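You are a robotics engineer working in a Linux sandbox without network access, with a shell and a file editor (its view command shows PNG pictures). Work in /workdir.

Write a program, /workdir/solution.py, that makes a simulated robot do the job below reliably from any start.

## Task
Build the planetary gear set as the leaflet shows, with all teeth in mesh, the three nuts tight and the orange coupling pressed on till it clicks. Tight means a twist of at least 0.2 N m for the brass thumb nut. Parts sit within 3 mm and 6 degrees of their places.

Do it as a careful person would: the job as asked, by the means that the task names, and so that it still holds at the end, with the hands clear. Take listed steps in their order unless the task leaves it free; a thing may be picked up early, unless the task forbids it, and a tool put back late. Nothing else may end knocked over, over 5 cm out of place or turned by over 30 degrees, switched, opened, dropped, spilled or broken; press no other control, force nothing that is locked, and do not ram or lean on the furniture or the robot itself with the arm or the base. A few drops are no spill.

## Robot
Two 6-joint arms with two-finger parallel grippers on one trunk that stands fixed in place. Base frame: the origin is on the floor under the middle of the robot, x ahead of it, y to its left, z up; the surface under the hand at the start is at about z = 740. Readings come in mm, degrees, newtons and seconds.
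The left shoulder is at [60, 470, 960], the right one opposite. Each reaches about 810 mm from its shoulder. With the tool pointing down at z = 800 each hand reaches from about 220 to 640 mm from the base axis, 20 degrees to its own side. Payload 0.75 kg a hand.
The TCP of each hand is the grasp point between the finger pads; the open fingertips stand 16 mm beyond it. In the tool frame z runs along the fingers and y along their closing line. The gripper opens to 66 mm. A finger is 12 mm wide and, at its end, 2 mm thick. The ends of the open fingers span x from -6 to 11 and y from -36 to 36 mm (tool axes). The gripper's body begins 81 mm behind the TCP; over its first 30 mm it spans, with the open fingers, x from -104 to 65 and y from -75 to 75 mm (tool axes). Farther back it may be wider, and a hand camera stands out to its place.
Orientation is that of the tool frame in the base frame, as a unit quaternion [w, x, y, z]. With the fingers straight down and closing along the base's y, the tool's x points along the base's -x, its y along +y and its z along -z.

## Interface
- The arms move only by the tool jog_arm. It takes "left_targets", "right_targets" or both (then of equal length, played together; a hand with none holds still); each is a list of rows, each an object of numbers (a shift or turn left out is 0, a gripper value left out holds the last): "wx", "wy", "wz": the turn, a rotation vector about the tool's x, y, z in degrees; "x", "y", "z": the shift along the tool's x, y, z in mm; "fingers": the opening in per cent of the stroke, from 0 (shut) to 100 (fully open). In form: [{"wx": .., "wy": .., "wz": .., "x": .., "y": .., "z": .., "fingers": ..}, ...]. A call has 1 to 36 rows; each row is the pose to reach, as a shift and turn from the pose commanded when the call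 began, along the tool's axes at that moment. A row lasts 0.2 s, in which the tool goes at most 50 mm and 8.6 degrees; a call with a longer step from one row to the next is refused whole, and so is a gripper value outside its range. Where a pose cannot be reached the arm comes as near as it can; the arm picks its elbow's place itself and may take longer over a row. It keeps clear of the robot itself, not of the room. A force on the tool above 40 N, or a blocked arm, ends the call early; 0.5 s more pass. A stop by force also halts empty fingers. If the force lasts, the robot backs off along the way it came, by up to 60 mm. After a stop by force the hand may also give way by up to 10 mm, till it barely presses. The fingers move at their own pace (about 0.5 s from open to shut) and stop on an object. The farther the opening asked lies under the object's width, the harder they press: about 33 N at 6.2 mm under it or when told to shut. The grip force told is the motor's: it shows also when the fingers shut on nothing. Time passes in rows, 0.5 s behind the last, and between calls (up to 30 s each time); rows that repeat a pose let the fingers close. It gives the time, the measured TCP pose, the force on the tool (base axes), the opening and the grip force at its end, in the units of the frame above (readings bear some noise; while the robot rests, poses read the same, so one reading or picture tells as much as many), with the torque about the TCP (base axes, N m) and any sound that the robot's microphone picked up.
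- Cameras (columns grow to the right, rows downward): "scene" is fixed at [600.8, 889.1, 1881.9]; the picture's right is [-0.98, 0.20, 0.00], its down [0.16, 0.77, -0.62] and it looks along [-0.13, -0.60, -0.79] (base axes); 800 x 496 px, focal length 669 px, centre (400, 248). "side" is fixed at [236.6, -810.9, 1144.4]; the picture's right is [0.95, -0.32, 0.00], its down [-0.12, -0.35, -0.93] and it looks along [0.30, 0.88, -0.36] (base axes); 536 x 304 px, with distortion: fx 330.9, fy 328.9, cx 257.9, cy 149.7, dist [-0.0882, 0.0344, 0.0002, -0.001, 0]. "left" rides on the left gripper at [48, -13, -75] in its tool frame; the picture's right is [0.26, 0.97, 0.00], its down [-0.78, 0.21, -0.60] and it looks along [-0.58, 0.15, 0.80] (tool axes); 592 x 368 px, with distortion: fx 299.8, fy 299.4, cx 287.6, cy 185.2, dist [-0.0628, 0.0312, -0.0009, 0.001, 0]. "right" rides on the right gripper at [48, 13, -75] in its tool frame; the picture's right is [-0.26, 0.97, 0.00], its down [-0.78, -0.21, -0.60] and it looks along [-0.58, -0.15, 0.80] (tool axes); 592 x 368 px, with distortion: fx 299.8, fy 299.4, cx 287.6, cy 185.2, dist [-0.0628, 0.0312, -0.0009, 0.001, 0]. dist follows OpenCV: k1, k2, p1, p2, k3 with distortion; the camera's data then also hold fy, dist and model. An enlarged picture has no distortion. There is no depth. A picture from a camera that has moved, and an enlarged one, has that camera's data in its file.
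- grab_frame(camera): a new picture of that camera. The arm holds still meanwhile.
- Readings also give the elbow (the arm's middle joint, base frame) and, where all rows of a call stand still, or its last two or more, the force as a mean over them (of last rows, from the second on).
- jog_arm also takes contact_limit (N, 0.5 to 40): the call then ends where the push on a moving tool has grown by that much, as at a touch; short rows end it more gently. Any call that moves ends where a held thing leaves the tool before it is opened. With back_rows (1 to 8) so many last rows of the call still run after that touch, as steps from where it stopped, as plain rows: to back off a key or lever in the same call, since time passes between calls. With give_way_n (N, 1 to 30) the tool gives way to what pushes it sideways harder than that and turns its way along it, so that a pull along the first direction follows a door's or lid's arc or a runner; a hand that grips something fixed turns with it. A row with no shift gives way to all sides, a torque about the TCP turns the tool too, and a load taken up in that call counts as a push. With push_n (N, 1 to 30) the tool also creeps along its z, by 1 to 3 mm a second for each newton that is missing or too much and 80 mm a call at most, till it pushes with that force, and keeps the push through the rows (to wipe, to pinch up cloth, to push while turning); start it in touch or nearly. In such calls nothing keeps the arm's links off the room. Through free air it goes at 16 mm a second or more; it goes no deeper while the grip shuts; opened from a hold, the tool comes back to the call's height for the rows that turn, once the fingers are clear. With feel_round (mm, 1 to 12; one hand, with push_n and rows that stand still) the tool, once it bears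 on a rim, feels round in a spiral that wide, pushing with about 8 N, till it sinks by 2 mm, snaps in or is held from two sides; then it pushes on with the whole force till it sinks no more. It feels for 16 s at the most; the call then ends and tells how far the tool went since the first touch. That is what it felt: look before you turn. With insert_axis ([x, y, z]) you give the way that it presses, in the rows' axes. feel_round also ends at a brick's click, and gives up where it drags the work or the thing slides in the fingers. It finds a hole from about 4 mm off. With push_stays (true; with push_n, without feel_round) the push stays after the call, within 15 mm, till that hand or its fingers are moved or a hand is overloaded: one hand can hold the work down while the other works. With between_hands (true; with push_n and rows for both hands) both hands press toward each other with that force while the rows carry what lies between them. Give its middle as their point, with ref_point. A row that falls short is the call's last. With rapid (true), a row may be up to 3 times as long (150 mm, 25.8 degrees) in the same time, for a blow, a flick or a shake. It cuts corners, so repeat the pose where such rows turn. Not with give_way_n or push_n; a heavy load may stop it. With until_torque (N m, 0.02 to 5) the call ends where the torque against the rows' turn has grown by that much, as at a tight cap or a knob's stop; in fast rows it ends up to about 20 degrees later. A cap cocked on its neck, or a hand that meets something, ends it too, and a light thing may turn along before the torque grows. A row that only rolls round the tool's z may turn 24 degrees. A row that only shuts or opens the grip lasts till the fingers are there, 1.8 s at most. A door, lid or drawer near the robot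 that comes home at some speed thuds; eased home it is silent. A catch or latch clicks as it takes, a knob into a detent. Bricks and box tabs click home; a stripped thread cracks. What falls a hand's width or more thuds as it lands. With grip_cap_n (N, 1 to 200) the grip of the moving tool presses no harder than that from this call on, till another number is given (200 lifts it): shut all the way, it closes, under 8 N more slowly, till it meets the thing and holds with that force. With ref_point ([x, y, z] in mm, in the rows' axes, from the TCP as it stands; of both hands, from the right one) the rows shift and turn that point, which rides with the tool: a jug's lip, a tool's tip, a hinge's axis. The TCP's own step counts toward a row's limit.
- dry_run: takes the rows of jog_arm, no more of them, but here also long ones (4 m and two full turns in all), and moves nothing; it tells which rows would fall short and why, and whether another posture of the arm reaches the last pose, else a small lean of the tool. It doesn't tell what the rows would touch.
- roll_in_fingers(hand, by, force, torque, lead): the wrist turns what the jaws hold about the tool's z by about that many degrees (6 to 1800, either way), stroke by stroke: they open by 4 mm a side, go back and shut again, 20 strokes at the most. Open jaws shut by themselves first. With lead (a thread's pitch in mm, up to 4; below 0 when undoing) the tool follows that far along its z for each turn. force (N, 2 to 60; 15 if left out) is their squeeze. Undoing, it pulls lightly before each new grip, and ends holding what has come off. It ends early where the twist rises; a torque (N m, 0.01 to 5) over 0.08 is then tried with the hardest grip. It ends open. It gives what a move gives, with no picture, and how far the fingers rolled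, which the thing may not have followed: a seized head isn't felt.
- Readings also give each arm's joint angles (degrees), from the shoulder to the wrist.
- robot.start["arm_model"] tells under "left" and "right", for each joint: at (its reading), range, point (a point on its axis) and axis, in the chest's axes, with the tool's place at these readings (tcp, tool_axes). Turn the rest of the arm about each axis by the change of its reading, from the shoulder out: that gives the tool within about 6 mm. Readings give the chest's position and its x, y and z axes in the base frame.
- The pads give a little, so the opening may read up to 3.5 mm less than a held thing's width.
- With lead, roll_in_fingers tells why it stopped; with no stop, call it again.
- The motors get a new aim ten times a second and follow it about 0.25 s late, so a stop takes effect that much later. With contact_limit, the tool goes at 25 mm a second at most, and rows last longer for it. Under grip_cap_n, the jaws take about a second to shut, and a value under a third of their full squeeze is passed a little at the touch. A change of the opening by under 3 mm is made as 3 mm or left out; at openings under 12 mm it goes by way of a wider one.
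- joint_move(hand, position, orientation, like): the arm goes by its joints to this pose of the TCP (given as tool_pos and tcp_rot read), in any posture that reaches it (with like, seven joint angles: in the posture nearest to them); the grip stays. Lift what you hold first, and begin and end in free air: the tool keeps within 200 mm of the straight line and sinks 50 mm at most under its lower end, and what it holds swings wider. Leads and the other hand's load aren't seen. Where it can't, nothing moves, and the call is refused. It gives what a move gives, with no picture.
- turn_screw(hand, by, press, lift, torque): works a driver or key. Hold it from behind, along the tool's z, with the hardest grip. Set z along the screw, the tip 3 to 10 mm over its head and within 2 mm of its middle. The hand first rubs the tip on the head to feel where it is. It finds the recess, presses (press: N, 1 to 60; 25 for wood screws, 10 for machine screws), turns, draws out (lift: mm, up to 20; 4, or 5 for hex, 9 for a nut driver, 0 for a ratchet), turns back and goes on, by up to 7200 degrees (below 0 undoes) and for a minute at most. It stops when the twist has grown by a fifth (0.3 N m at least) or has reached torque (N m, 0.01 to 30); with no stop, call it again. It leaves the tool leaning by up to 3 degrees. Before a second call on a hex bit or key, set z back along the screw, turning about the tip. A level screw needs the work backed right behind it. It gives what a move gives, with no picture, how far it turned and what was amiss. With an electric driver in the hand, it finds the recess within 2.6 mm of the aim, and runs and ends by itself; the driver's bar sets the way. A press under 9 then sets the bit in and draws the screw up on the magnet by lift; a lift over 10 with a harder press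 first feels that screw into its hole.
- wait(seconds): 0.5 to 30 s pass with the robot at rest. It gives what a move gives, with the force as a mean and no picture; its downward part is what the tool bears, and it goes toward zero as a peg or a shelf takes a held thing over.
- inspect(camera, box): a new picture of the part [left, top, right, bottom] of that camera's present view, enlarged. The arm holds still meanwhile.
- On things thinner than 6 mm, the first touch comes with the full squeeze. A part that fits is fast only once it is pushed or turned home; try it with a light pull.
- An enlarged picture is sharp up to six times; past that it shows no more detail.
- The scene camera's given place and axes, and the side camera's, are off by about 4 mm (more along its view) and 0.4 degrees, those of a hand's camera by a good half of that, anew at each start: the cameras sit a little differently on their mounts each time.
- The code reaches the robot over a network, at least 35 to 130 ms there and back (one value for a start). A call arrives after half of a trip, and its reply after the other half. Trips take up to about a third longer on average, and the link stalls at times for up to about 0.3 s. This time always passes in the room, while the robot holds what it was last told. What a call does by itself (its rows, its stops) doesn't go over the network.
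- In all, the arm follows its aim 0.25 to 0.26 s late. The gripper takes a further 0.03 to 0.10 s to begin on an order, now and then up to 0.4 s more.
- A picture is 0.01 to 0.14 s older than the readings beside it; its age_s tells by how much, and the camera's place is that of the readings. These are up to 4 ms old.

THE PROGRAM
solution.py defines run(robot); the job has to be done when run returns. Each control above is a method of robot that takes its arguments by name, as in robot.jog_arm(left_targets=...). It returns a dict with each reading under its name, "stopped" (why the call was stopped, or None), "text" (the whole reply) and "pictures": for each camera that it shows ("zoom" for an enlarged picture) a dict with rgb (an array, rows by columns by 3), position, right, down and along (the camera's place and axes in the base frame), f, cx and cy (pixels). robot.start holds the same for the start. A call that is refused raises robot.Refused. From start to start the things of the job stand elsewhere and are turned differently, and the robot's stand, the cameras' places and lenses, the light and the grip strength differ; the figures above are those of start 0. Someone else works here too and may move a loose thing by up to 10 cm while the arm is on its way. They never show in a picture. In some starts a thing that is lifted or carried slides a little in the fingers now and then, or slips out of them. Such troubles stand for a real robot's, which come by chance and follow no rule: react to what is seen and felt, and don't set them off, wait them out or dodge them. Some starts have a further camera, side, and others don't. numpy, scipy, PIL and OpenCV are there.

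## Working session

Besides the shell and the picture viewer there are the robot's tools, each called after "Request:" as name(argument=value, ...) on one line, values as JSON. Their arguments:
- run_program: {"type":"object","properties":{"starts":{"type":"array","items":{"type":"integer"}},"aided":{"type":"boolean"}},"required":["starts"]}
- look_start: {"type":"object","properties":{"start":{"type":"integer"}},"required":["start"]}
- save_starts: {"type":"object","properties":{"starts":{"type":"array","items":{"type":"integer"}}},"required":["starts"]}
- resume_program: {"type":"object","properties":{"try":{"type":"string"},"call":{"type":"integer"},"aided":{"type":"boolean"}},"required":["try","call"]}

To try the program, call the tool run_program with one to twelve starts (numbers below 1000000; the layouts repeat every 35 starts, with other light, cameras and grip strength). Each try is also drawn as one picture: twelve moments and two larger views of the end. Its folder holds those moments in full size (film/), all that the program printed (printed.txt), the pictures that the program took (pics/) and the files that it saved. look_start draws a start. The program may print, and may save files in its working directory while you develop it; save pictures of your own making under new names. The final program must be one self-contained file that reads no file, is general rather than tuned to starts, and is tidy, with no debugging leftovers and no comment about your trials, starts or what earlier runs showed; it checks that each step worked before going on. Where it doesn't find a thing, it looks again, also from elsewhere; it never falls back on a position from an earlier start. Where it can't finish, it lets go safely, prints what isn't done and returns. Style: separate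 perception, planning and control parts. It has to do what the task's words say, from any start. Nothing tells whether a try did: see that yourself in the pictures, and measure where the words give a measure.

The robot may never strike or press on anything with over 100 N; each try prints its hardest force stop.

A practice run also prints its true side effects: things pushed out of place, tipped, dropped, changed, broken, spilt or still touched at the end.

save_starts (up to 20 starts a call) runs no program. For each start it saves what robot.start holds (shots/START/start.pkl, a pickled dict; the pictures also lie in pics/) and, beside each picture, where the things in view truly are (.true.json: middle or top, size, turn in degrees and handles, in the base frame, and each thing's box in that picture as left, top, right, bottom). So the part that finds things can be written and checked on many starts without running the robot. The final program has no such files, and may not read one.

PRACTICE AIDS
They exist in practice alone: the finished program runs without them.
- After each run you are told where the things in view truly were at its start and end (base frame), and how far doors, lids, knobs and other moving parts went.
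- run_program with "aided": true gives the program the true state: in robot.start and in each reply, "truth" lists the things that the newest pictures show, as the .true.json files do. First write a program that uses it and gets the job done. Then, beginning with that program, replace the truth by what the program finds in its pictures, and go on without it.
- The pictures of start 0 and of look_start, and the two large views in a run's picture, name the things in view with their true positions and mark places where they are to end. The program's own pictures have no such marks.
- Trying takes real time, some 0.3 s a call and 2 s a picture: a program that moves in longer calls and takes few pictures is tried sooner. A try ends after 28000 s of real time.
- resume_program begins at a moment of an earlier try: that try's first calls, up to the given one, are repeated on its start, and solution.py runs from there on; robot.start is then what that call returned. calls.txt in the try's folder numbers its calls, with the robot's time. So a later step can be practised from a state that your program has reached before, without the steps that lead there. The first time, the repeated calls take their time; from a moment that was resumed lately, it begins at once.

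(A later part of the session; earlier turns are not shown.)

```bash
cd /workdir; cat dev/h_main.py dev/h_state.py dev/plansim.py dev/ph.py dev/ed.py dev/build.sh dev/lg dev/seg; ls dev/st; ls runs | tail -14; ls runs/046_start69 runs/046_start69/ck
```

```text
import gzip, traceback
np.set_printoptions(linewidth=200, suppress=True, precision=1)
class G: t0 = time.time(); over = False; mishaps = 0; robot = None; job = None; fits = []; pics = 0
def log(*a):
    with open('log.txt', 'a') as f: print('%4d %6.1f' % (G.robot.n, G.robot.t), *a, file=f)
def snap(tag, pic, *items):
    im = None
    for (shape, placed, hid), col in zip(items, ((255, 0, 255), (0, 255, 255), (255, 255, 0))): im = draw(pic, shape, placed, im, col, hid)
    im = pic.rgb[:, :, ::-1].copy() if im is None else im
    cv2.putText(im, f'{G.robot.n} {tag}', (4, 14), 0, 0.5, (0, 0, 255), 1); os.makedirs('d', exist_ok=True); cv2.imwrite(f'd/{G.robot.n:04d}_{tag.split()[0]}.jpg', im)
def after(owner, name, fn):
    orig = owner[name] if isinstance(owner, dict) else getattr(owner, name)
    def g(*a, **k):
        t0 = time.time(); r = orig(*a, **k); G.dt = time.time() - t0
        fn(r, *a, **k); return r
    owner.__setitem__(name, g) if isinstance(owner, dict) else setattr(owner, name, g)
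def before(owner, name, fn):
    orig = getattr(owner, name)
    def g(*a, **k):
        fn(*a, **k); return orig(*a, **k)
    setattr(owner, name, g)
class Rec2(Rec):
    t = 0.0
    def __getattr__(s, k):
        if k.startswith('__') or k == 'r': raise AttributeError(k)
        f = getattr(s.r, k)
        def g(**kw):
            if time.time() - G.t0 > LIMIT and not G.over: G.over = True; log('!! TIME LIMIT'); raise Unfinished('time limit')
            s.n += 1; r = f(**kw); s.t = r.get('t', s.t)
            if r.get('stopped') and 'torque grew' not in r['stopped']: log('!! STOP', r['stopped'][:110])
            if r.get('heard'): log('!! heard', r['heard'])
            if k != 'inspect':
                with open('texts.txt', 'a') as ft: print(s.n, repr(r['text']), file=ft)
                with open('moves.pkl', 'ab') as fm: pickle.dump((s.n, k, kw, {a: b for a, b in r.items() if a not in ('pictures', 'text')}), fm)
            return r
        return g
def xy(p): return '(%.0f %.0f)' % (p[0], p[1])
def show_move(m): return m and '%s %s %s cost %.1f head %.0f lean %d -> %s' % (m.arm.side, m.thing.kind.name, xy(m.thing.position), m.cost, m.grasp.heading, m.grasp.lean, xy(m.goal[:3, 3]))
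def on_identify(r, bench, wide, close, patch, kinds):
    best = sorted(G.fits, key=lambda x: -x[1].score)[:3]; G.fits = []
    hue = np.median(close.sample(close.hue, apply(r.pose, r.kind.shape.faces)), axis=0).astype(float).round(2).tolist() if r else ''
    log('identify', xy(patch.spot), 'a%.0f r%.0f' % (patch.area, patch.radius), r and r.kind.name, hue, '|', *['%s %.2f n%d' % (k.name, f.score, f.count) for k, f in best], '%.1fs' % G.dt)
    snap('id ' + (r.kind.name if r else ''), close, *([(r.kind.shape, r.pose, ())] if r else []))
def checkpoint(j, *a):
    os.makedirs('ck', exist_ok=True); pickle.dump(dump_job(j, G.robot.n), gzip.open(f'ck/{G.robot.n:04d}.pkl', 'wb', 1))
    if G.mishaps > MOST: raise Unfinished('too many mishaps')
    if STOP and (STOP == 'setup' or a and a[0].name == STOP): raise Unfinished('stop asked')
def instrument():
    g = instrument.__globals__
    after(Bench, 'fit_standing', lambda r, s, p, kind, *a: G.fits.append((kind, r)))
    after(g, 'identify', on_identify)
    after(g, 'fit_housing', lambda r, p, *a: log('housing fit %.2f n%d' % (r.score, r.count), xy(r.pose[:3, 3]), '%.0f' % yaw_of(r.pose)))
    after(Hand, 'scan', lambda r, s: log('scanned', s.side, xy(s.tool[:3, 3]), 'missing', len(s.bench.missing())))
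    after(Bench, 'see_loose', lambda r, s, p, t: (G.fits.clear(), log(' loose %.2f' % r.score, pose_twist(inverse(t.pose) @ r.pose)), snap('loose %.2f' % r.score, p, (t.kind.shape, r.pose, ()))))
    after(Bench, 'see_held', lambda r, s, p, t, hold: (log(' held %.2f n%d' % (r.score, r.count), pose_twist(inverse(p.tool @ hold) @ r.pose)), snap('held %.2f' % r.score, p, (t.kind.shape, r.pose, ()))))
    after(Bench, 'see_mounted', lambda r, s, p, t, e: (log(' seated %.2f n%d' % (r.score, r.count), pose_twist(inverse(e) @ r.pose)), snap('seated %.2f' % r.score, p, (t.kind.shape, r.pose, s.hiders(t, near=t.position)))))
    after(Bench, 'see_carrier', lambda r, s, p: setattr(G, 'carrier', 'carrier %.2f %.1f' % (r.score, yaw_of(inverse(s.housing.pose) @ r.pose))))
    after(Bench, 'see_assembly', lambda r, s, p, learn=False: (setattr(G, 'asm', 'asm %.2f n%d %s' % (r.score, r.count, (r.pose - s.calibration.housing)[:3, 3])), setattr(G, 'pic', p), learn and log(' ', G.asm, getattr(G, 'carrier', ''))))
    after(Builder, 'see_goal', lambda r, s, goal: (log(' align', s.offset(r), G.asm, getattr(G, 'carrier', '')), snap('align', G.pic, *[(x.kind.shape, x.pose, s.bench.hiders(x, near=x.position)) for x in [s.bench.housing] + s.bench.mounted(CARRIER) + [s.held]])))
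    after(Hand, 'sink', lambda r, s, goal, h, *a: log(' sink %.1f' % h, s.offset(goal), 'F', s.force))
    after(Builder, 'work_in', lambda r, s, goal, w, f: log(' ! work', w, f, s.offset(goal), 'F', s.force))
    after(Builder, 'roll', lambda r, s, a, step, o, **k: step < 20 and log(' roll %.0f' % a, 'Tz', s.reply[s.side + '_torque'][2], 'w', s.width, bool(r)))
    after(Hand, 'close_on', lambda r, s, t, g: log(' gripped w', s.width, 'F', s.reply[s.side + '_grip_force'], 'err', (s.tool - grasp_pose(t.kind, t.pose, *g[1:]))[:3, 3]))
    def on_follow(r, s, path, free=True, forces=None, **o):
        e = (s.tool - path[-1])[:3, 3]; q = s.model.joints_for(path[-1])
        with open('follow.pkl', 'ab') as f: pickle.dump(dict(n=G.robot.n, side=s.side, free=free, forces=forces is not None, goal=q, got=s.joints, cmd=solve_joints(s.side, s.command), tracked=s.tracked, sag=s.extra_sag, fr=s.extra_friction, held=s.held and s.held.kind.name, err=e, rows=len(path), stopped=r), f)
        if np.linalg.norm(e) > 4 and free and forces is None: log(' ~off', s.side[0], e, (s.joints - q).round(2).tolist(), 'sag', s.extra_sag.round(1).tolist(), s.tracked)
    after(Arm, 'follow', on_follow)
    before(Builder, 'mount', lambda s, m: log('MOUNT', show_move(m)))
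    before(Hand, 'carry', lambda s, m: log('CARRY', show_move(m)))
    before(Job, 'drag', lambda s, p: log('DRAG', show_move(p), 'side', p.grasp.side))
    before(Job, 'perform', lambda s, p: p.blockers and log('BLOCKED', p.action, show_move(p), [b.kind.name for b in p.blockers]))
    after(Hand, 'pull', lambda r, s, t, shift: log(' pulled', shift, xy(t.position)))
    after(Builder, 'check_mesh', lambda r, s: log('MESH', r, [round(float(wrap(yaw_of(t.pose) - s.bench.meshing_yaw(PLANET), 24)), 1) for t in s.bench.things if t.kind is PLANET], G.carrier))
    before(Job, 'search', lambda s, k: log('SEARCH', k.name))
    Mishap.__init__ = lambda s, m: (log('!! MISHAP', m), setattr(G, 'mishaps', G.mishaps + 1), None)[2]
    before(Job, 'advance', checkpoint); before(Job, 'bring_housing', checkpoint)
    after(Job, 'set_up', lambda r, s: (log('SETUP', s.builder.side, 'missing', [k.name for k in s.bench.missing()], len(s.bench.things)), cv2.imwrite('map.png', map_image(s.bench))))
    def started(r, s, robot):
        G.job = s
        if RESUME: st = min((pickle.load(gzip.open(f)) for f in RESUME), key=lambda st: abs(st['t'] - robot.start['t'])); load_job(s, st); robot.n = st['n']; robot.t = st['t']
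    after(Job, '__init__', started)
core_run = run
def run(robot):
    G.t0 = time.time(); G.robot = Rec2(robot); instrument()
    try: core_run(G.robot)
    except Exception: log(traceback.format_exc()); print('crash')
    log('END real %.0f cpu %.0f' % (time.time() - G.t0, time.process_time()))


KINDS = {k.name: k for k in LEAFLET + [HOUSING, PARTS_BLOCK]}
def dump_job(j, n):
    b = j.bench
    hands = [{k: (b.things.index(v) if k == 'held' and v else v) for k, v in h.__dict__.items() if k not in ('robot', 'model', 'bench', 'partner', 'reply') and not callable(v)} for h in j.hands]
    return dict(n=n, t=j.hands[0].reply['t'], hands=hands, builder=j.builder and j.builder.side, errors=[h.model.errors for h in j.hands], things=[dict(t.__dict__, kind=t.kind.name) for t in b.things],
                places=b.calibration.places, sightings=b.calibration.sightings, table=dict(b.table.__dict__, dismissed=[]), lost=[])
def load_job(j, st):
    b = j.bench; b.things = []
    for d in st['things']:
        t = Thing(None, None); t.__dict__.update(d); t.kind = KINDS[d['kind']]; b.things.append(t)
    b.housing = next(t for t in b.things if t.kind is HOUSING); b.calibration.places, b.calibration.sightings = st['places'], st['sightings']; b.table.__dict__.update(st['table']); b.lost = []
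    for h, d, e in zip(j.hands, st['hands'], st['errors']):
        h.__dict__.update(d); h.model.adopt(e); h.held = None if d['held'] is None else b.things[d['held']]
        if h.side == st['builder']: j.builder = h
def map_image(b, scale=3):
    T = b.table; m = np.dstack([(T.votes > 0) * 60 + (T.room > 0) * 60, (T.room > 0) * 110, T.seen * 70]).astype(np.uint8); m[T.index(T.clutter)] = 200
    m = np.ascontiguousarray(cv2.resize(m[::-1, ::-1], None, fx=scale, fy=scale, interpolation=cv2.INTER_NEAREST))
    for t in b.things:
        for p in t.crown: cv2.circle(m, map_px(p, scale), 1, (0, 255, 0) if t.mounted else (255, 0, 255), -1)
    for t in b.things: cv2.putText(m, t.kind.name.split()[-1][:4], map_px(t.position, scale), 0, 0.4, (255, 255, 255), 1)
    return m
def map_px(p, scale=3):
    c = TableMap.CELLS; return (int((c[-1, -1, 1] + 2.5 - p[1]) / 5 * scale), int((c[-1, -1, 0] + 2.5 - p[0]) / 5 * scale))
from replay import *
import time
notes = []
def follow(s, path, free=True, forces=None, **o):
    w = s.held.kind.weight if s.held else 0; bad = set(); last = s.joints
    for t in path:
        q = s.model.joints_for(t)
        if not s.model.reaches(t): bad.add('lim%d' % np.argmax((q < JOINT_LOW) | (q > JOINT_HIGH)))
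        if shoulder_load(s.side, q, w) > 11.6: bad.add('load')
        if np.abs(q - last).max() > 14: bad.add('jump%d' % np.abs(q - last).argmax())
        last = q
        pts = np.vstack([s.bench.obstacles(s.held, G.target), s.bench.table.clutter])
        if G.check and Gripper(66 if not s.held else s.held.kind.grip[0]).clearance(t, pts) < 2: bad.add('close')
        if s.held and len(s.bench.table.clutter):
            B = apply(t @ s.hold, s.held.kind.bounds); c = s.bench.table.clutter
            if np.any((np.linalg.norm(B[:, None, :2] - c[:, :2], axis=2) < 8)): bad.add('clutter')
    s.joints = last; G.rows += len(path)
    if bad: notes.append('!' + ','.join(bad))
class G: target = None; check = True; rows = 0
Arm.follow = follow; Arm.anchor = lambda s: None; Arm.look = lambda s, *a: None; Hand.stopped = lambda s, r: r
def take(s, thing, grasp):
    G.target = thing; s.hover(thing, grasp); t = grasp_pose(thing.kind, thing.pose, *grasp[1:]); s.joints = s.model.joints_for(t); s.held = thing; s.hold = inverse(t) @ thing.pose
    s.joints = s.model.joints_for(within_reach(s.model, shifted(t, UP * 35), thing.kind.weight))
def put(s, goal, h):
    s.travel(s.over(goal, h)); t = s.held; t.pose = goal; s.joints = s.model.joints_for(within_reach(s.model, s.over(goal, 70))); s.held = None; return t
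def nm(t): return t.kind.name.split()[0][:4] if t.kind in (RING, SUN, LARGE_BEARING, SMALL_BEARING) else t.kind.name.split()[-1][:4]
def carry(s, m):
    notes.append('%s:carry-%s(%.0f>%.0f c%.1f l%d)' % (s.side[0], nm(m.thing), reach_of(s.side, m.thing.position), reach_of(s.side, m.goal[:3, 3]), m.cost, m.grasp.lean)); take(s, m.thing, m.grasp); put(s, m.goal, 25)
def mount(s, m):
    if m.cost > 2.5 or s is not G.job.builder: notes.append('%s:%s(%.0f c%.1f l%d)' % (s.side[0], nm(m.thing), reach_of(s.side, m.thing.position), m.cost, m.grasp.lean))
    take(s, m.thing, m.grasp); s.bench.set_mounted(put(s, m.goal, m.thing.kind.catches[0] + 7))
Hand.carry = carry; Builder.mount = mount
odrag = Job.drag
def drag(j, p):
    notes.append('%s:DRAG-%s(%.0f>%.0f c%.1f l%d)' % (p.arm.side[0], nm(p.thing), reach_of(p.arm.side, p.thing.position), reach_of(p.arm.side, p.goal[:3, 3]), p.cost, p.grasp.lean))
    G.target = p.thing; p.arm.hover(p.thing, p.grasp)
    if p.thing is j.bench.housing: j.bench.place_housing(p.goal)
    else: p.thing.pose = p.goal
Job.drag = drag; Builder.check_mesh = lambda s: True
if __name__ == '__main__':
  for k in map(int, sys.argv[1:]):
    j = G.job = Job(Fake(k, None)); load_job(j, pickle.load(gzip.open(f'/workdir/st/{k}.pkl'))); notes.clear(); t0 = time.time(); G.rows = 0
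    j.bench.table.conclude(j.bench.things); j.builder = choose_builder(j.hands, j.bench); im = map_image(j.bench, 2)
    try: j.build(); end = 'OK'
    except Unfinished as e: end = 'FAIL ' + str(e)
    cv2.imwrite(f'/workdir/v/p{k}.png', np.hstack([im, map_image(j.bench, 2)]))
    print(k, j.builder.side, end, '%.0fs' % (time.time() - t0), G.rows, ' '.join(notes), flush=True)
from replay import *
from pp import pic_file
import glob, re
def state(run, n):
    k = int(run.split('start')[-1]); j = Job(Fake(k, None)); load_job(j, pickle.load(gzip.open(f'/workdir/runs/{run}/ck/{n:04d}.pkl'))); return j
def picture(j, run, n, opening=66):
    p = pic_file(run, n); d = json.load(open(p[:-4] + '.json')); d['rgb'] = np.array(Image.open(p).convert('RGB'))
    for h in j.hands:
        pic = Picture(d, h.model, opening)
        if np.abs(chain(h.side, pic.joints)[0] @ MOUNTS[h.side] - pose(np.array([d['right'], d['down'], d['along']]).T, d['position'])).max() < 1 and within_limits(pic.joints) and h is j.builder: return pic
    return Picture(d, j.builder.model, opening)
def top_view(pic, placed, z, R, px=300):
    g = np.linspace(-R, R, px); P = np.stack([*np.meshgrid(g, -g), np.full((px, px), z)], -1)
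    return cv2.remap(pic.rgb, pic.pixels(apply(placed, P)).astype(np.float32), None, cv2.INTER_CUBIC)[:, :, ::-1].copy()
def fold(pic, placed, count, plain, radii, height, hiders=(), tol=0.05):
    angles = np.arange(24 * count) * 15 / count
    points = apply(placed, [[polar(radius, angle, height) for angle in angles] for radius in (plain, *radii)])
    pixels = pic.pixels(points)
    seen = (pic.in_sight(points.reshape(-1, 3), hiders).reshape(points.shape[:2]) & pic.inside(pixels)).all(0)
    tones = cv2.remap(pic.tone, pixels.astype(np.float32), None, cv2.INTER_LINEAR)
    alike = np.exp(-np.square((tones[1:] - tones[0]) / tol).mean(2)).mean(0)
    return (alike * seen).reshape(count, 24).sum(0) / np.maximum(seen.reshape(count, 24).sum(0), 1), seen.mean()
def peak(f):
    s = f + 0.7 * (np.roll(f, 1) + np.roll(f, -1)) + 0.3 * (np.roll(f, 2) + np.roll(f, -2)); k = s.argmax()
    w = np.maximum(s - (s.max() + np.median(s)) / 2, 0) * (np.abs(wrap(np.arange(24) - k, 24)) < 5)
    return (k + w @ wrap(np.arange(24) - k, 24) / w.sum()) / 24, (s.max() - s[np.abs(wrap(np.arange(24) - k, 24)) >= 5].max()) / 3
def after_mount(run, name):
    L = open(f'/workdir/runs/{run}/log.txt').read().split('\n'); cks = [int(f[-8:-4]) for f in glob.glob(f'/workdir/runs/{run}/ck/*')]; out = []; on = False
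    for l in L:
        if 'MOUNT' in l: on = name in l.split('(')[0]
        if on and ' seated' in l and int(l.split()[0]) in cks: out.append(int(l.split()[0]))
    return out
if __name__ == '__main__':
    ims = []
    for s in range(47, 59):
        run = f'040_start{s}'
        for n in after_mount(run, 'planet gear'):
            j = state(run, n); ps = j.bench.mounted(PLANET)
            if not ps: continue
            pic = picture(j, run, n); hid = j.bench.hiders(near=ps[0].position)
            t = min(ps, key=lambda t: np.linalg.norm(pic.pixels(t.position) - pic.size / 2))
            fit = j.bench.see_mounted(pic, t, t.pose)
            f, seen = fold(pic, fit.pose, 15, 11, (13.4, 14.4, 15.4), 15.2, j.bench.hiders(t, near=t.position)); ph, clear = peak(f)
            print(s, n, '%.1f px/mm seen %.2f phase %.1f clear %.2f' % (pic.scale(t.position), seen, ph * 24, clear), (f * 9).round().astype(int))
            im = top_view(pic, fit.pose @ pose(about_z(ph * 24)), 15.2, 20, 200)
            for k in range(15): cv2.circle(im, tuple((np.array([99.5, 99.5]) + polar(90, -24 * k)[:2]).round().astype(int)), 1, (255, 0, 255), -1)
            ims.append(im)
    tile(ims[:28], 7, '/workdir/v/t.png')
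def sub(f, a, b):
    f='/workdir/'+f; s=open(f).read(); assert s.count(a)==1, (f,s.count(a),a); open(f,'w').write(s.replace(a,b))
def cut(f, a, b, new):
    f='/workdir/'+f; s=open(f).read(); i=s.index(a); j=s.index(b,i+1) if b else len(s); open(f,'w').write(s[:i]+new+s[j:])
#!/bin/bash
cd /workdir; cat src/*.py > dev/core.py; cat dev/core.py dev/tools.py > dev/lib.py
if [ -n "$1" ]; then (cat dev/lib.py dev/h_common.py; for f in "$@"; do cat dev/$f; done) > solution.py; else cp dev/core.py solution.py; fi
python -m py_compile solution.py && python dev/lint.py solution.py
#!/bin/bash
# lg RUN_START FROM TO [exclude regex]
awk -v a=$2 -v b=$3 '$1>=a && $1<=b' /workdir/runs/$1/log.txt | grep -Ev "${4:-^$}" | sed -E 's/  +/ /g; s/\[ /[/g; s/ \]/]/g' | cut -c1-${W:-135}
#!/bin/bash
# seg RUN 'kind regex' 'line regex' : lines of the MOUNT segments
awk -v k="MOUNT.*$2" '/MOUNT|CARRY|DRAG|SEARCH|MESH/{on=($0~k)} on' /workdir/runs/$1/log.txt | grep -E "${3:-.}" | sed -E 's/  +/ /g; s/^ //; s/\[ /[/g; s/ \]/]/g; s/ carrier [0-9].*//' | cut -d' ' -f1,3- | cut -c1-${W:-90}
045_start0
045_start1
046_start59
046_start60
046_start61
046_start62
046_start63
046_start64
046_start65
046_start66
046_start67
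046_start68
046_start69
046_start77
runs/046_start69:
calls.txt
ck
d
film
film.png
follow.pkl
log.txt
map.png
moves.pkl
pics
printed.txt
solution.py
texts.txt

runs/046_start69/ck:
0221.pkl
0235.pkl
0249.pkl
0264.pkl
0278.pkl
0328.pkl
0348.pkl
0371.pkl
0388.pkl
0407.pklls: cannot access 'dev/st': No such file or directory
```

```bash
cd /workdir; cat src/c_shape.py src/e_fit.py
```

```text
# ======================================================================== the shapes of the parts and the gripper

class Shape:
    """What a thing looks like: its sharp edges, its round posts and the upright solids that it is made of."""

    def __init__(self):
        self.points, self.tangents = np.zeros((0, 3)), np.zeros((0, 3))
        self.posts, self.solids, self.slabs = [], [], []

    def _add(self, points, tangents):
        self.points, self.tangents = np.vstack([self.points, points]), np.vstack([self.tangents, tangents])
        return self

    def arc(self, radius, z, centre=(0, 0), start=0.0, end=360.0, count=32):
        angles = np.radians(start + (end - start) * (np.arange(count) + 0.5) / count)
        out = np.stack([np.cos(angles), np.sin(angles), 0 * angles], 1)
        return self._add(out * radius + [centre[0], centre[1], z], np.cross(UP, out))

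    def arcs(self, *profile, count=32):
        for radius, z in profile:
            self.arc(radius, z, count=count)
        return self

    def line(self, a, b, count=6):
        a, b = np.asarray(a, float), np.asarray(b, float)
        return self._add(a + (np.arange(count)[:, None] + 0.5) / count * (b - a), np.tile(unit(b - a), (count, 1)))

    def post(self, radius, low, high, centre=(0, 0), count=6):
        self.posts.append((centre[0], centre[1], radius, low, high, count))
        return self

    def solid(self, radius, low, high, centre=(0, 0), bore=0.0):
        self.solids.append((centre[0], centre[1], bore, radius, low, high))
        return self

    def slab(self, x0, x1, y0, y1, high):
        corners = [(x0, y0, high), (x1, y0, high), (x1, y1, high), (x0, y1, high)]
        for a, b in zip(corners, corners[1:] + corners[:1]):
            self.line(a, b, count=10)
        self.slabs.append((x0, x1, y0, y1, high))
        return self

    def include(self, other, where):
        """Takes in another shape that stands upright at this pose."""
        self._add(apply(where, other.points), other.tangents @ where[:3, :3].T)
        for x, y, radius, low, high, count in other.posts:
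            self.post(radius, low + where[2, 3], high + where[2, 3], apply(where, [x, y, low]), count)
        for x, y, bore, radius, low, high in other.solids:
            self.solid(radius, low + where[2, 3], high + where[2, 3], apply(where, [x, y, low]), bore)
        return self

    def crown(self):
        """Points all over the tops of the solids and slabs."""
        discs = [polar(ring, angle, high) + [x, y, 0] for x, y, bore, radius, _, high in self.solids
                 for ring in np.linspace(radius, bore, math.ceil((radius - bore) / 7) + 1)
                 for angle in np.linspace(0, 360, int(ring * 1.5) + 2)[1:]]
        flats = [(x, y, high) for x0, x1, y0, y1, high in self.slabs
                 for x in np.linspace(x0, x1, int((x1 - x0) / 8)) for y in np.linspace(y0, y1, int((y1 - y0) / 8))]
        return np.array(discs + flats)

    def faces(self):
        """Points well within the tops of the solids and slabs."""
        discs = [polar((radius + bore) / 2, angle, high) + [x, y, 0] for x, y, bore, radius, _, high in self.solids
                 for angle in np.linspace(0, 360, int(radius + bore) + 4)[1:]]
        flats = [(x, y, high) for x0, x1, y0, y1, high in self.slabs for x in np.linspace(x0 + 5, x1 - 5, 12) for y in (y0 + 5, y1 - 5)]
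        return np.array(discs + flats)

    def hulls(self):
        """The corners of each solid and slab."""
        return ([np.array([polar(radius, angle, z) + [x, y, 0] for angle in range(0, 360, 20) for z in (low, high)])
                 for x, y, _, radius, low, high in self.solids]
                + [np.array(list(itertools.product((x0, x1), (y0, y1), (0, high))), float) for x0, x1, y0, y1, high in self.slabs])

    def edges_from(self, eye):
        """Edge points and their tangents, with the posts' outlines as seen from eye."""
        points, tangents = [self.points], [self.tangents]
        for x, y, radius, low, high, count in self.posts:
            distance = math.hypot(eye[0] - x, eye[1] - y)
            spread = math.degrees(math.acos(min(radius / max(distance, 1e-6), 1.0)))
            for side in (-1, 1):
                foot = polar(radius, bearing_of([eye[0] - x, eye[1] - y]) + side * spread) + [x, y, 0]
                points.append(foot + np.outer(low + (high - low) * (np.arange(count) + 0.5) / count, UP))
                tangents.append(np.tile(UP, (count, 1)))
        return np.vstack(points), np.vstack(tangents)

    def hides(self, points, eye, margin=-0.25):
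        """Which of the points (in this shape's frame) lie behind one of its solids."""
        if not self.solids:
            return np.zeros(len(points), bool)
        x, y, bore, radius, low, high = np.array(self.solids).T[:, :, None]
        ray = eye - points
        rise = np.where(np.abs(ray[:, 2]) < 1e-6, 1e-6, ray[:, 2])
        first, last = (low - margin - points[:, 2]) / rise, (high + margin - points[:, 2]) / rise
        first, last = np.maximum(np.minimum(first, last), 0), np.minimum(np.maximum(first, last), 1)
        px, py = points[:, 0] - x, points[:, 1] - y
        closest = np.clip(-(px * ray[:, 0] + py * ray[:, 1]) / (ray[:, 0] ** 2 + ray[:, 1] ** 2 + 1e-9), first, last)

        def off_axis(t):
            return np.hypot(px + t * ray[:, 0], py + t * ray[:, 1])

        farthest = np.maximum(off_axis(first), off_axis(last))
        return ((first < last) & (off_axis(closest) < radius + margin) & (farthest > bore - margin)).any(0)


class Block:
    """A convex piece of the gripper, given by sections (z, least x, most x, least y, most y)."""

    def __init__(self, *sections):
        self.corners = np.array([(x, y, z) for z, x0, x1, y0, y1 in sections for x in (x0, x1) for y in (y0, y1)], float)
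        self.planes = np.unique(ConvexHull(self.corners).equations.round(5), axis=0)

    def meets(self, points, rays, margin):
        """Which of the segments from the points along the rays come within margin of the block."""
        gap = points @ self.planes[:, :3].T + self.planes[:, 3] - margin
        rate = np.broadcast_to(rays @ self.planes[:, :3].T, gap.shape)
        crossing = -gap / np.where(np.abs(rate) < 1e-9, 1e-9, rate)
        return np.where(rate <= -1e-9, crossing, 0).max(1, initial=0) < np.where(rate > -1e-9, crossing, 1).min(1, initial=1)


class Gripper:
    """The gripper at one opening, in the tool's frame."""

    FINGER = Block((TIP, -2, 8, 0, 2), (-39, -22, 20, 7, 25), (-54, -27, 29, 7, 27), (-81, -22, 24, 7, 27))
    BODY = (Block((-76, -26, 28, -77, 77), (-105, -33, 35, -77, 77)),                 # the fingers' rail
            Block((-81, -108, 35, -28, 28), (-200, -108, 35, -28, 28)),               # the motor and its bracket
            Block((-64, 35, 68, -28, 28), (-90, 35, 68, -28, 28)))                    # the camera
    PINCH = np.array([3.0, 0.0, TIP - 3])            # the middle of the fingertips' hold
    UNDERSIDE = np.array([(3, y, TIP) for y in (-25, 25)] + [(x, y, -76) for x in (-26, 28) for y in (-77, 0, 77)]
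                         + [(x, y, z) for x, z in ((68, -64), (-108, -81), (-65, -81)) for y in (-28, 28)], float)

    def __init__(self, opening):
        self.opening = opening

    def fingers_meet(self, points, rays, margin):
        out = np.array([0, self.opening / 2, 0])
        return (self.FINGER.meets(points - out, rays, margin)
                | self.FINGER.meets(points * [1, -1, 1] - out, rays * [1, -1, 1], margin))

    def hides(self, points, eye):
        return self.fingers_meet(points, eye - points, 0.8)

    def clearance(self, tool, points):
        """How far, in a few grades, the gripper stays from things that reach from the table up to these points."""
        points, down = apply(inverse(tool), points), -300 * tool[2, :3]
        headroom = apply(tool, self.UNDERSIDE[2:])[:, 2].min() - TABLE
        for margin in (7.0, 4.0, 2.0, 0.7):
            met = [block.meets(points, down, 1.5 * margin + 3) for block in self.BODY]
            points = points[np.any(met, axis=0) | self.fingers_meet(points, down, margin)]
            if not len(points) and headroom > 1.5 * margin + 3:
                return margin
        return 0.0


# ======================================================================== perception

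Fit = collections.namedtuple('Fit', 'pose score count information')
Patch = collections.namedtuple('Patch', 'area spot radius mask whole')
WOOD = np.float32([0.15, -0.26])                    # a hue: the logarithms of red and of blue over green


def looseness(spread, frame=np.eye(4), pivot=None):
    """Covariance of a twist in frame, for these spreads of shift and turn in the pivot's frame."""
    change = np.eye(6) if pivot is None else twists_from(frame, pivot)
    return change @ np.diag(np.square(spread)) @ change.T


class Picture:
    """An undistorted picture from a hand's camera, and the fitting of shapes to its edges."""

    def __init__(self, data, model, opening):
        self.rgb, self.model, self.gripper = data['rgb'], model, Gripper(opening)
        self.f, self.centre = float(data['f']), np.array([data['cx'] - 0.5, data['cy'] - 0.5])
        self.size = np.array(self.rgb.shape[1::-1])
        axes = Rotation.from_matrix(np.array([data['right'], data['down'], data['along']], float).T).as_matrix()
        self.joints = solve_joints(model.side, pose(axes, data['position']) @ inverse(MOUNTS[model.side]))
        self.camera = model.tool(self.joints) @ model.mount
        self.tone = cv2.GaussianBlur(np.log(self.rgb.astype(np.float32) + 20), (0, 0), 0.9)
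        self._directions = {}

    @property
    def tool(self):
        return self.camera @ inverse(self.model.mount)

    def pixels(self, points, camera=None):
        points = apply(inverse(self.camera if camera is None else camera), points)
        return points[..., :2] / np.maximum(points[..., 2:], 1.0) * self.f + self.centre

    def on_level(self, pixel, z):
        """The point at height z that a pixel shows."""
        ray = self.camera[:3, :3] @ np.r_[(np.asarray(pixel) - self.centre) / self.f, 1.0]
        return self.camera[:3, 3] + ray * (z - self.camera[2, 3]) / min(ray[2], -0.05)

    def scale(self, point):
        """Pixels to the millimetre at a point."""
        return self.f / max(apply(inverse(self.camera), point)[2], 20.0)

    def hull_of(self, points):
        return cv2.convexHull(np.clip(self.pixels(points), -3e4, 3e4).astype(np.int32))

    def inside(self, pixels):
        return ((pixels > 2) & (pixels < self.size - 3)).all(-1)

    def fingers(self):
        """Where the fingers cover the picture."""
        mask = np.zeros(self.rgb.shape[:2], np.uint8)
        for side in (1, -1):
            corners = (Gripper.FINGER.corners + [0, self.gripper.opening / 2, 0]) * [1, side, 1]
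            cv2.fillConvexPoly(mask, self.hull_of(apply(self.tool, corners)), 1)
        return cv2.dilate(mask, np.ones((int(self.f / 40), int(self.f / 40)), np.uint8)) > 0

    def directions(self, shrink):
        """Doubled edge direction at each pixel of the shrunk picture; its length tells how clear the edge is."""
        if shrink not in self._directions:
            tone = cv2.resize(self.tone, None, fx=1 / shrink, fy=1 / shrink, interpolation=cv2.INTER_AREA)
            self._directions[shrink] = edge_directions(tone)
        return self._directions[shrink]

    def hue(self):
        """The hue of each pixel, counted from the table's."""
        hue = self.tone[..., [0, 2]] - self.tone[..., 1:2]
        wood = (np.abs(hue - WOOD).max(2) < 0.13) & (self.tone[..., 1] > 4.3)
        return hue - (np.median(hue[wood], axis=0) if wood.mean() > 0.05 else WOOD)

    def odd(self):
        """Where the picture shows something other than bare table: another hue, or a sharp edge."""
        slope = np.mean(cv2.Sobel(self.tone, -1, 1, 0, scale=0.125) ** 2 + cv2.Sobel(self.tone, -1, 0, 1, scale=0.125) ** 2, axis=2)
        return (np.linalg.norm(self.hue, axis=2) > 0.17) | (slope > 0.055 ** 2)

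    def view_depth(self):
        """How many pixels each pixel lies from the fingers and from the picture's border."""
        return cv2.distanceTransform(np.pad(~self.fingers[2:-2, 2:-2], 2).astype(np.uint8), cv2.DIST_L2, 3)

    def sample(self, image, points, camera=None):
        pixels = np.clip(np.round(self.pixels(points, camera)), 0, self.size - 1).astype(int)
        return image[pixels[..., 1], pixels[..., 0]]

    def covered(self, things, margin):
        """Where these things, and margin round them, cover the picture."""
        mask = np.zeros(self.rgb.shape[:2], np.uint8)
        for thing in things:
            if (thing.position - self.camera[:3, 3]) @ self.camera[:3, 2] > 50:
                for hull in thing.kind.shape.hulls:
                    outline = self.hull_of(apply(thing.pose, hull))
                    cv2.fillConvexPoly(mask, outline, 1)
                    cv2.polylines(mask, [outline], True, 1, int(2 * margin * self.scale(thing.position)) + 1)
        return mask > 0

    def in_sight(self, points, hiders):
        eye = self.camera[:3, 3]
        seen = (np.abs(self.pixels(points) - self.size / 2) < self.size).all(1) & ((points - eye) @ self.camera[:3, 2] > 10)
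        for shape, placed in [(self.gripper, self.tool), *hiders]:
            back = inverse(placed)
            seen[seen] = ~shape.hides(apply(back, points[seen]), apply(back, eye))
        return seen

    def outline(self, shape, placed, hiders=()):
        """A shape's edge points (in its frame), their pixels and normals, and which of them are in sight."""
        points, tangents = shape.edges_from(apply(inverse(placed), self.camera[:3, 3]))
        spots = apply(placed, points)
        pixels = self.pixels(spots)
        along = self.pixels(spots + 0.1 * tangents @ placed[:3, :3].T) - pixels
        normals = along[:, ::-1] * [1, -1] / np.maximum(np.linalg.norm(along, axis=1), 1e-9)[:, None]
        return points, pixels, normals, self.in_sight(spots, [(shape, placed), *hiders])

    def edge_offsets(self, pixels, normals, reach):
        """Offset along each normal to the likeliest edge within reach, and how clear that edge is."""
        span = int(math.ceil(reach)) + 2
        steps = np.arange(-span, span + 0.1, 0.5, dtype=np.float32)
        profile = 0
        for side in (-1.5, 0, 1.5):
            start = pixels + side * normals[:, ::-1] * [1, -1]
            grid = (start[:, None] + steps[None, :, None] * normals[:, None]).astype(np.float32)
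            profile = profile + cv2.remap(self.tone, grid, None, cv2.INTER_LINEAR, borderMode=cv2.BORDER_REPLICATE)
        slope = np.linalg.norm(profile[:, 2:] - profile[:, :-2], axis=2) / 3
        before, here, after, steps = slope[:, :-2], slope[:, 1:-1], slope[:, 2:], steps[2:-2]
        clear = here ** 2 / (here ** 2 + 0.03 ** 2)
        merit = np.where((here >= before) & (here > after), clear * here ** 0.25 * np.exp(-(steps / reach) ** 2), 0)
        best, rows = merit.argmax(1), np.arange(len(pixels))
        before, here, after = before[rows, best], here[rows, best], after[rows, best]
        fine = 0.25 * (before - after) / np.minimum(before - 2 * here + after, -1e-9)
        return steps[best] + np.clip(fine, -0.25, 0.25), clear[rows, best] * (merit[rows, best] > 0)

    def slide(self, shape, guesses, reach, hiders=(), keep=3, grain=1.0):
        """Slides each guessed pose over its level, by up to reach; gives the poses that match the edges best."""
        scale = self.scale(guesses[0][:3, 3])
        shrink = int(np.clip(round(0.75 * grain * scale), 1, 8))
        field, span, found = self.directions(shrink), int(reach * scale / shrink) + 1, []
        for guess in guesses:
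            points, pixels, normals, seen = self.outline(shape, guess, hiders)
            if seen.sum() < 8:
                continue
            cells, normals = np.round((pixels[seen] + 0.5) / shrink - 0.5).astype(int), normals[seen]
            low, high = cells.min(0), cells.max(0) + 1
            template = np.zeros((high[1] - low[1], high[0] - low[0], 2), np.float32)
            doubled = np.stack([normals[:, 0] ** 2 - normals[:, 1] ** 2, 2 * normals[:, 0] * normals[:, 1]], 1)
            np.add.at(template, (cells[:, 1] - low[1], cells[:, 0] - low[0]), doubled)
            window = cv2.warpAffine(field, np.float32([[1, 0, span - low[0]], [0, 1, span - low[1]]]),
                                    tuple(int(v) for v in high - low + 2 * span), flags=cv2.INTER_NEAREST)
            scores = cv2.matchTemplate(window, template, cv2.TM_CCORR) / seen.sum()
            middle = apply(guess, points[seen].mean(0))
            for _ in range(keep):
                _, score, _, peak = cv2.minMaxLoc(scores)
                cv2.circle(scores, peak, 3, -1.0, -1)
                target = self.on_level(self.pixels(middle) + (np.array(peak) - span) * shrink, middle[2])
                found.append((score, shifted(guess, target - middle)))
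        return [match[1] for match in sorted(found, key=lambda match: -match[0])[:keep]]

    def refine(self, shape, placed, loose, hiders=(), prior=None, reaches=(1.2, 0.8, 0.5, 0.3, 0.3)):
        """Draws a shape onto the picture's edges. It may leave its prior pose as the covariance loose allows."""
        prior, stiffness = placed if prior is None else prior, np.linalg.inv(loose)
        scale = self.scale(apply(placed, shape.points.mean(0)))
        for reach in np.clip(np.array(reaches) * scale, 2.0, 14.0):
            points, pixels, normals, seen = self.outline(shape, placed, hiders)
            seen &= self.inside(pixels)
            if seen.sum() < 8:
                return Fit(placed, 0.0, 0, np.zeros((6, 6)))
            offsets, clear = self.edge_offsets(pixels[seen], normals[seen], reach)
            slope = self.pixel_slope(placed, points[seen], normals[seen])
            drift, step = pose_twist(inverse(prior) @ placed), np.zeros(6)
            for width in (reach, 0.6 * reach, 0.35 * reach):
                weights = clear / (1 + ((offsets - slope @ step) / width) ** 2) ** 2
                information = slope.T @ (slope * weights[:, None])
                step = np.linalg.solve(information + stiffness, slope.T @ (weights * offsets) - stiffness @ drift)
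            placed = placed @ twist_pose(step)
        score = np.mean(clear * np.exp(-((offsets - slope @ step) / max(1.0, 0.15 * scale)) ** 2))
        return Fit(placed, float(score), int(seen.sum()), information)

    def pixel_slope(self, placed, points, normals):
        """How a twist of the shape, in its own frame, moves each edge point along its normal."""
        relative = inverse(self.camera) @ placed
        spots = apply(relative, points)
        depth = spots[:, 2:]
        pull = np.hstack([normals, -(normals * spots[:, :2]).sum(1, keepdims=True) / depth]) * self.f / depth
        pull = pull @ relative[:3, :3]
        return np.hstack([pull, np.radians(np.cross(points, pull))])

    def turn_to_teeth(self, kind, fit, hiders):
        """Turns a gear's fit till its x axis runs along a tooth: there the tone of its hub goes on outward."""
        if not kind.teeth:
            return fit
        (radii, height), steps = RIDGES, np.arange(24)
        angles = np.arange(24 * kind.teeth) * kind.pitch / 24
        points = apply(fit.pose, [[polar(radius, angle, height) for angle in angles] for radius in radii])
        pixels = self.pixels(points)
        seen = self.in_sight(points.reshape(-1, 3), [(kind.shape, fit.pose), *hiders]).reshape(len(radii), -1)
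        seen = (seen & self.inside(pixels)).all(0).reshape(-1, 24)
        tones = cv2.remap(self.tone, pixels.astype(np.float32), None, cv2.INTER_LINEAR)
        alike = np.exp(-np.square((tones[1:] - tones[0]) / 0.05).mean(2)).mean(0).reshape(-1, 24)
        alike = (alike * seen).sum(0) / np.maximum(seen.sum(0), 3)
        alike = np.exp(-np.square(wrap(steps[:, None] - steps, 24) / 1.7)) @ alike / 3
        aside = wrap(steps - alike.argmax(), 24)
        if alike.max() - alike[np.abs(aside) > 4].max() < 0.08:
            return fit
        weights = np.maximum(alike - (alike.max() + np.median(alike)) / 2, 0) * (np.abs(aside) <= 4)
        phase = wrap(alike.argmax() + weights @ aside / weights.sum(), 24) * kind.pitch / 24
        return fit._replace(pose=fit.pose @ pose(about_z(phase)))


def merit_of(fit):
    return fit.score * fit.count / (fit.count + 10)


def edge_directions(tone):
    gx, gy = cv2.Sobel(tone, -1, 1, 0, scale=0.125), cv2.Sobel(tone, -1, 0, 1, scale=0.125)
    xx, yy, xy = (gx * gx).sum(2), (gy * gy).sum(2), (gx * gy).sum(2)
    return np.dstack([xx - yy, 2 * xy]) / (xx + yy + 0.03 ** 2)[..., None]
```

```bash
cd /workdir; ls st; for s in 65 63; do echo == $s; W=80 dev/seg 046_start$s 'thumb nut' 'MOUNT|roll|!!|seated' | head -90 | tr '\n' '|' | sed 's/seated/se/g; s/ False//g; s/roll /r/g' | cut -c1-4500; echo; done
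```

```text
0.pkl
1.pkl
10.pkl
11.pkl
12.pkl
13.pkl
14.pkl
15.pkl
16.pkl
17.pkl
18.pkl
19.pkl
2.pkl
20.pkl
21.pkl
22.pkl
23.pkl
3.pkl
4.pkl
5.pkl
6.pkl
8.pkl
9.pkl
== 65
700 MOUNT left thumb nut (539 430) cost 0.3 head -5 lean 0 -> (388 187)|717 se 0.93 n80 [0.4 0.3 6.1 0.1 0. -0.]|721 se 0.94 n80 [0.5 0.2 5.3 0.1 -0. -0.]|725 se 0.92 n80 [0.5 0. 4.5 -0.1 -0.3 0.]|729 se 0.88 n80 [0.6 0. 3.6 -0.2 -0.1 -0.]|733 se 0.92 n80 [0.4 0.2 2.6 0.1 0.1 -0.]|737 se 0.91 n80 [0.5 0.1 1.8 0. -0.1 -0.]|738 r155 Tz 0.04 w 24.6|739 r145 Tz 0.09 w 24.6|742 se 0.89 n80 [0.4 0.1 0.9 0. -0.1 -0.]|744 r155 Tz 0.32 w 24.4|745 !! STOP stopped in row 26 (left hand): the held thing left the tool; the com|746 r145 Tz 0.03 w 0.0 True|747 r2 Tz 0.05 w 0.0|748 r2 Tz 0.06 w 0.0|749 r2 Tz 0.04 w 0.0|750 r2 Tz -0.02 w 0.0|751 r2 Tz 0.06 w 0.0|752 r2 Tz 0.03 w 0.0|754 !! STOP stopped in row 8 (left hand): the force on the tool passed its limit|757 se 0.77 n12 [0.5 0.7 1.1 0.4 0.9 -0.]|759 r155 Tz -0.1 w 0.0|760 r145 Tz 0.09 w 0.0|763 se 0.89 n80 [1.1 0.2 0.2 0.2 0.1 0.]|766 r155 Tz 0.13 w 20.6 True|767 r2 Tz 0.37 w 20.4|768 r2 Tz 0.53 w 20.4|769 r2 Tz 0.05 w 16.9|777 se 0.87 n80 [2.6 0.7 0.8 0.5 0.2 -0.]|780 se 0.89 n80 [0.4 0.1 0.4 0. 0.2 0.]|780 MOUNT left thumb nut (611 440) cost 0.3 head -3 lean 0 -> (335 87)|796 se 0.91 n80 [0.2 0.5 6.4 -0.2 -0.1 -0.1]|800 se 0.90 n80 [0.9 -0.1 6.7 -0.2 -0.2 0.]|804 se 0.91 n80 [0.5 -0. 5.1 -0.5 -0.2 0.]|809 se 0.92 n80 [0.6 -0.1 4.1 -0.4 -0.1 -0.]|813 se 0.92 n80 [0.2 0.3 3.2 -0.2 -0. -0.]|817 se 0.92 n80 [0.6 0. 2.6 -0.2 -0.1 0.]|821 se 0.90 n80 [0.3 0.2 1.2 -0.3 -0.1 -0.]|823 r155 Tz -0.11 w 24.6 True|824 r2 Tz 0.25 w 24.6|825 r2 Tz 0.31 w 24.8|826 r2 Tz 0.33 w 24.8|834 se 0.81 n80 [0.1 0.3 0.9 0.1 -0.6 -0.]|834 MOUNT left thumb nut (371 1) cost 4.4 head -41 lean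 0 -> (449 88)|854 se 0.93 n80 [0.7 -0.7 6.1 -0.1 0. -0.2]|859 se 0.92 n80 [0.6 -0.7 5.3 -0.1 -0.1 -0.2]|864 se 0.85 n80 [0.7 -0.9 4.4 -0.1 -0. 0.]|869 se 0.85 n80 [0.6 -0.5 3.3 0.1 0.3 -0.]|874 se 0.88 n80 [0.8 -0.7 2.7 -0.1 -0.2 0.]|879 se 0.90 n80 [0.7 -0.7 1.8 0. 0. -0.]|881 r155 Tz 0.08 w 24.6|882 r145 Tz 0.05 w 24.6|885 se 0.89 n80 [0.7 -0.7 1. -0.1 -0.1 0.]|887 r155 Tz 0.23 w 24.4|888 !! STOP stopped in row 22 (left hand): the held thing left the tool; the com|889 r145 Tz 0.01 w 0.0 True|890 r2 Tz 0.07 w 0.0|891 r2 Tz 0.04 w 0.0|892 r2 Tz 0.02 w 0.0|893 r2 Tz 0.03 w 0.0|894 r2 Tz 0.0 w 0.0|895 r2 Tz 0.04 w 0.0|897 !! STOP stopped in row 8 (left hand): the force on the tool passed its limit|900 se 0.84 n14 [-0.4 -0.1 2. 0.5 0.5 0.]|901 !! STOP stopped in row 20 (left hand): the force on the tool passed its limi|902 r155 Tz -0.05 w 0.0|903 r145 Tz 0.02 w 0.0|906 se 0.90 n67 [0.4 -1.3 0. 0.2 -0.1 0.]|908 r155 Tz 0.02 w 0.0|909 r145 Tz 0.0 w 0.0|912 se 0.86 n16 [0.1 -0.1 1.4 1.3 0.2 -0.]|915 r155 Tz 0.05 w 0.0|916 r145 Tz 0.03 w 0.0|919 se 0.90 n80 [1.5 -0.1 1.1 0.3 -0.3 -0.]|922 r155 Tz -0.01 w 0.0|923 r145 Tz 0.03 w 0.0|926 se 0.90 n16 [0.1 -0.2 1.6 1.2 -0.2 0.]|928 !! MISHAP the nut does not come tight|932 MOUNT left thumb nut (450 88) cost 0.6 head -59 lean 0 -> (450 88)|934 se 0.74 n80 [0.5 -0.8 0.7 0.1 0.1 -0.]|940 !! STOP stopped in row 7 (left hand): the held thing left the tool; the comm|942 !! STOP stopped in row 9 (left hand): the force on the tool passed its limit|945 se 0.00 n0 [1.1 -2.5 0.5 0.3 -0.1 0.]|945 !! MISHAP the nut is not on its stud|949 MOUNT left thumb nut (450 87) cost 0.8 head -74 lean 0 -> (449 89)|951 se 0.71 n80 [-0.2 -1.3 0.2 0.3 -0.3 0.]|957 !! STOP stopped in row 6 (left hand): the held thing left the tool; the comm|959 !! STOP stopped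 in row 9 (left hand): the force on the tool passed its limit|962 se 0.29 n32 [-0.1 -0.3 12.3 0.6 -0.3 -0.]|962 !! MISHAP the nut is not on its stud|

== 63
767 MOUNT right thumb nut (298 -343) cost 0.5 head 28 lean 0 -> (375 -161)|787 se 0.76 n80 [-0.7 -0.5 6.2 0.3 -0.4 -0.]|792 se 0.79 n80 [-0.8 -0.4 5.2 0.1 -0.2 0.]|796 se 0.77 n80 [-0.8 -0.4 4.2 0.2 -0.4 -0.]|800 se 0.76 n80 [-0.7 -0.5 3.4 0.1 -0.5 -0.]|804 se 0.75 n80 [-0.7 -0.5 2.7 0.3 -0.5 0.]|808 se 0.80 n80 [-1. -0.4 1.5 0.3 -0. -0.]|810 r155 Tz 0.06 w 24.5|811 r145 Tz 0.05 w 24.5|814 se 0.81 n80 [-1. -0.5 0.7 0.2 0.1 0.]|815 r155 Tz 0.22 w 24.5|816 !! STOP stopped in row 32 (right hand): the held thing left the tool; the co|817 r145 Tz 0.01 w 0.0 True|818 r2 Tz 0.01 w 0.0|819 r2 Tz -0.04 w 0.0|820 r2 Tz 0.03 w 0.0|821 r2 Tz -0.03 w 0.0|822 r2 Tz -0.04 w 0.0|823 r2 Tz 0.02 w 0.0|825 !! STOP stopped in row 10 (right hand): the force on the tool passed its lim|828 se 0.79 n13 [-0.2 0.2 -0.6 1.3 -0.2 0.]|829 !! STOP stopped in row 23 (right hand): the force on the tool passed its lim|830 r155 Tz -0.02 w 0.0|831 r145 Tz 0.04 w 0.0|834 se 0.87 n70 [-1.4 -0.3 1. 0.3 -0.2 -0.]|836 r155 Tz 0.03 w 0.0|837 r145 Tz 0.08 w 0.0|840 se 0.55 n19 [-0.8 -0.1 0.9 1.5 -2.1 -0.]|840 !! MISHAP the nut is not on its stud|844 MOUNT right thumb nut (375 -160) cost 0.5 head 15 lean 0 -> (376 -160)|846 se 0.75 n80 [0.3 -0.1 -0.7 0.3 -1.6 -0.]|852 !! STOP stopped in row 7 (right hand): the held thing left the tool; the com|856 se 0.81 n77 [-0.4 -0.3 0.1 -3.2 0.9 -0.]|858 !! STOP stopped in row 1 (right hand): the force on the tool passed its limi|859 r155 Tz 0.05 w 1.9 True|860 r2 Tz 0.07 w 0.0|861 r2 Tz 0.04 w 0.0|862 r2 Tz 0.07 w 0.0|863 r2 Tz 0.01 w 0.0|864 r2 Tz -0.01 w 0.0|865 r2 Tz 0.04 w 0.0|869 se 0.82 n79 [0.4 0.1 0.7 0.1 0.2 -0.]|871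 !! STOP stopped in row 1 (right hand): the force on the tool passed its limi|872 r155 Tz 0.08 w 17.8 True|873 r2 Tz 0.01 w 0.0|874 r2 Tz -0.03 w 0.0|875 r2 Tz -0.05 w 0.0|876 r2 Tz -0.03 w 0.0|877 r2 Tz 0.07 w 0.0|878 r2 Tz -0.01 w 0.0|882 se 0.85 n80 [-0.6 -0.3 0.7 0.3 0.2 -0.]|884 !! STOP stopped in row 6 (right hand): the held thing left the tool; the com|885 r155 Tz 0.03 w 0.0 True|886 r2 Tz -0.04 w 0.0|887 r2 Tz 0.0 w 0.0|888 r2 Tz -0.05 w 0.0|889 r2 Tz 0.05 w 0.0|890 r2 Tz 0.0 w 0.0|891 r2 Tz 0.0 w 0.0|895 se 0.79 n80 [2. 0.6 0.5 0.5 0.3 -0.]|898 r155 Tz -0.13 w 24.5 True|899 r2 Tz 0.23 w 24.5|900 r2 Tz 0.33 w 24.5|901 r2 Tz 0.39 w 24.6|909 se 0.85 n80 [-0.1 0.4 0.1 1.4 -0.4 -0.]|925 MOUNT right thumb nut (292 -1) cost 0.3 head 64 lean 0 -> (434 -62)|944 se 0.85 n80 [-0.1 0.1 6.3 0.4 0.1 -0.]|949 se 0.87 n80 [0. 0. 5.5 0.4 -0. 0.]|953 se 0.83 n80 [0. 0.2 4.9 0.5 -0.2 -0.]|957 se 0.85 n80 [-0.4 0. 3.8 0.3 0. 0.]|961 se 0.85 n80 [0.1 -0.1 2.9 0.2 0.1 -0.]|965 se 0.86 n80 [0.2 0.1 2.2 0.6 -0. 0.]|969 se 0.86 n80 [0.4 0.1 1. 0.1 0.1 -0.]|971 r155 Tz -0.17 w 24.5 True|972 r2 Tz 0.16 w 24.5|973 r2 Tz 0.32 w 24.5|974 r2 Tz 0.3 w 24.5|982 se 0.79 n80 [0.3 -0.4 0.2 1.5 -0.1 0.]|997 MOUNT right thumb nut (290 0) cost 0.3 head 64 lean 0 -> (490 -161)|1015 se 0.86 n80 [1.5 0.5 6.7 0.2 -0.1 0.]|1019 se 0.86 n80 [1.5 0.5 5.8 0.5 -0.3 0.]|1024 se 0.87 n80 [1.4 0.5 4.9 0.5 0.1 0.]|1029 se 0.85 n80 [1.5 0.4 4. 0.3 -0.2 0.]|1033 se 0.83 n80 [1.3 0.2 3.1 0.2 0.4 0.]|1038 se 0.85 n80 [1.5 0.6 2.1 0.3 -0.1 -0.]|1043 se 0.86 n80 [1.4 0.4 1.5 0.1 -0.1 -0.]|1044 r155 Tz 0.11 w 24.5|1046 r145 Tz -0.12 w 24.6 True|1047 r2 Tz 0.27 w 24.6|1048 r2 Tz 0.38 w 24.6|
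```

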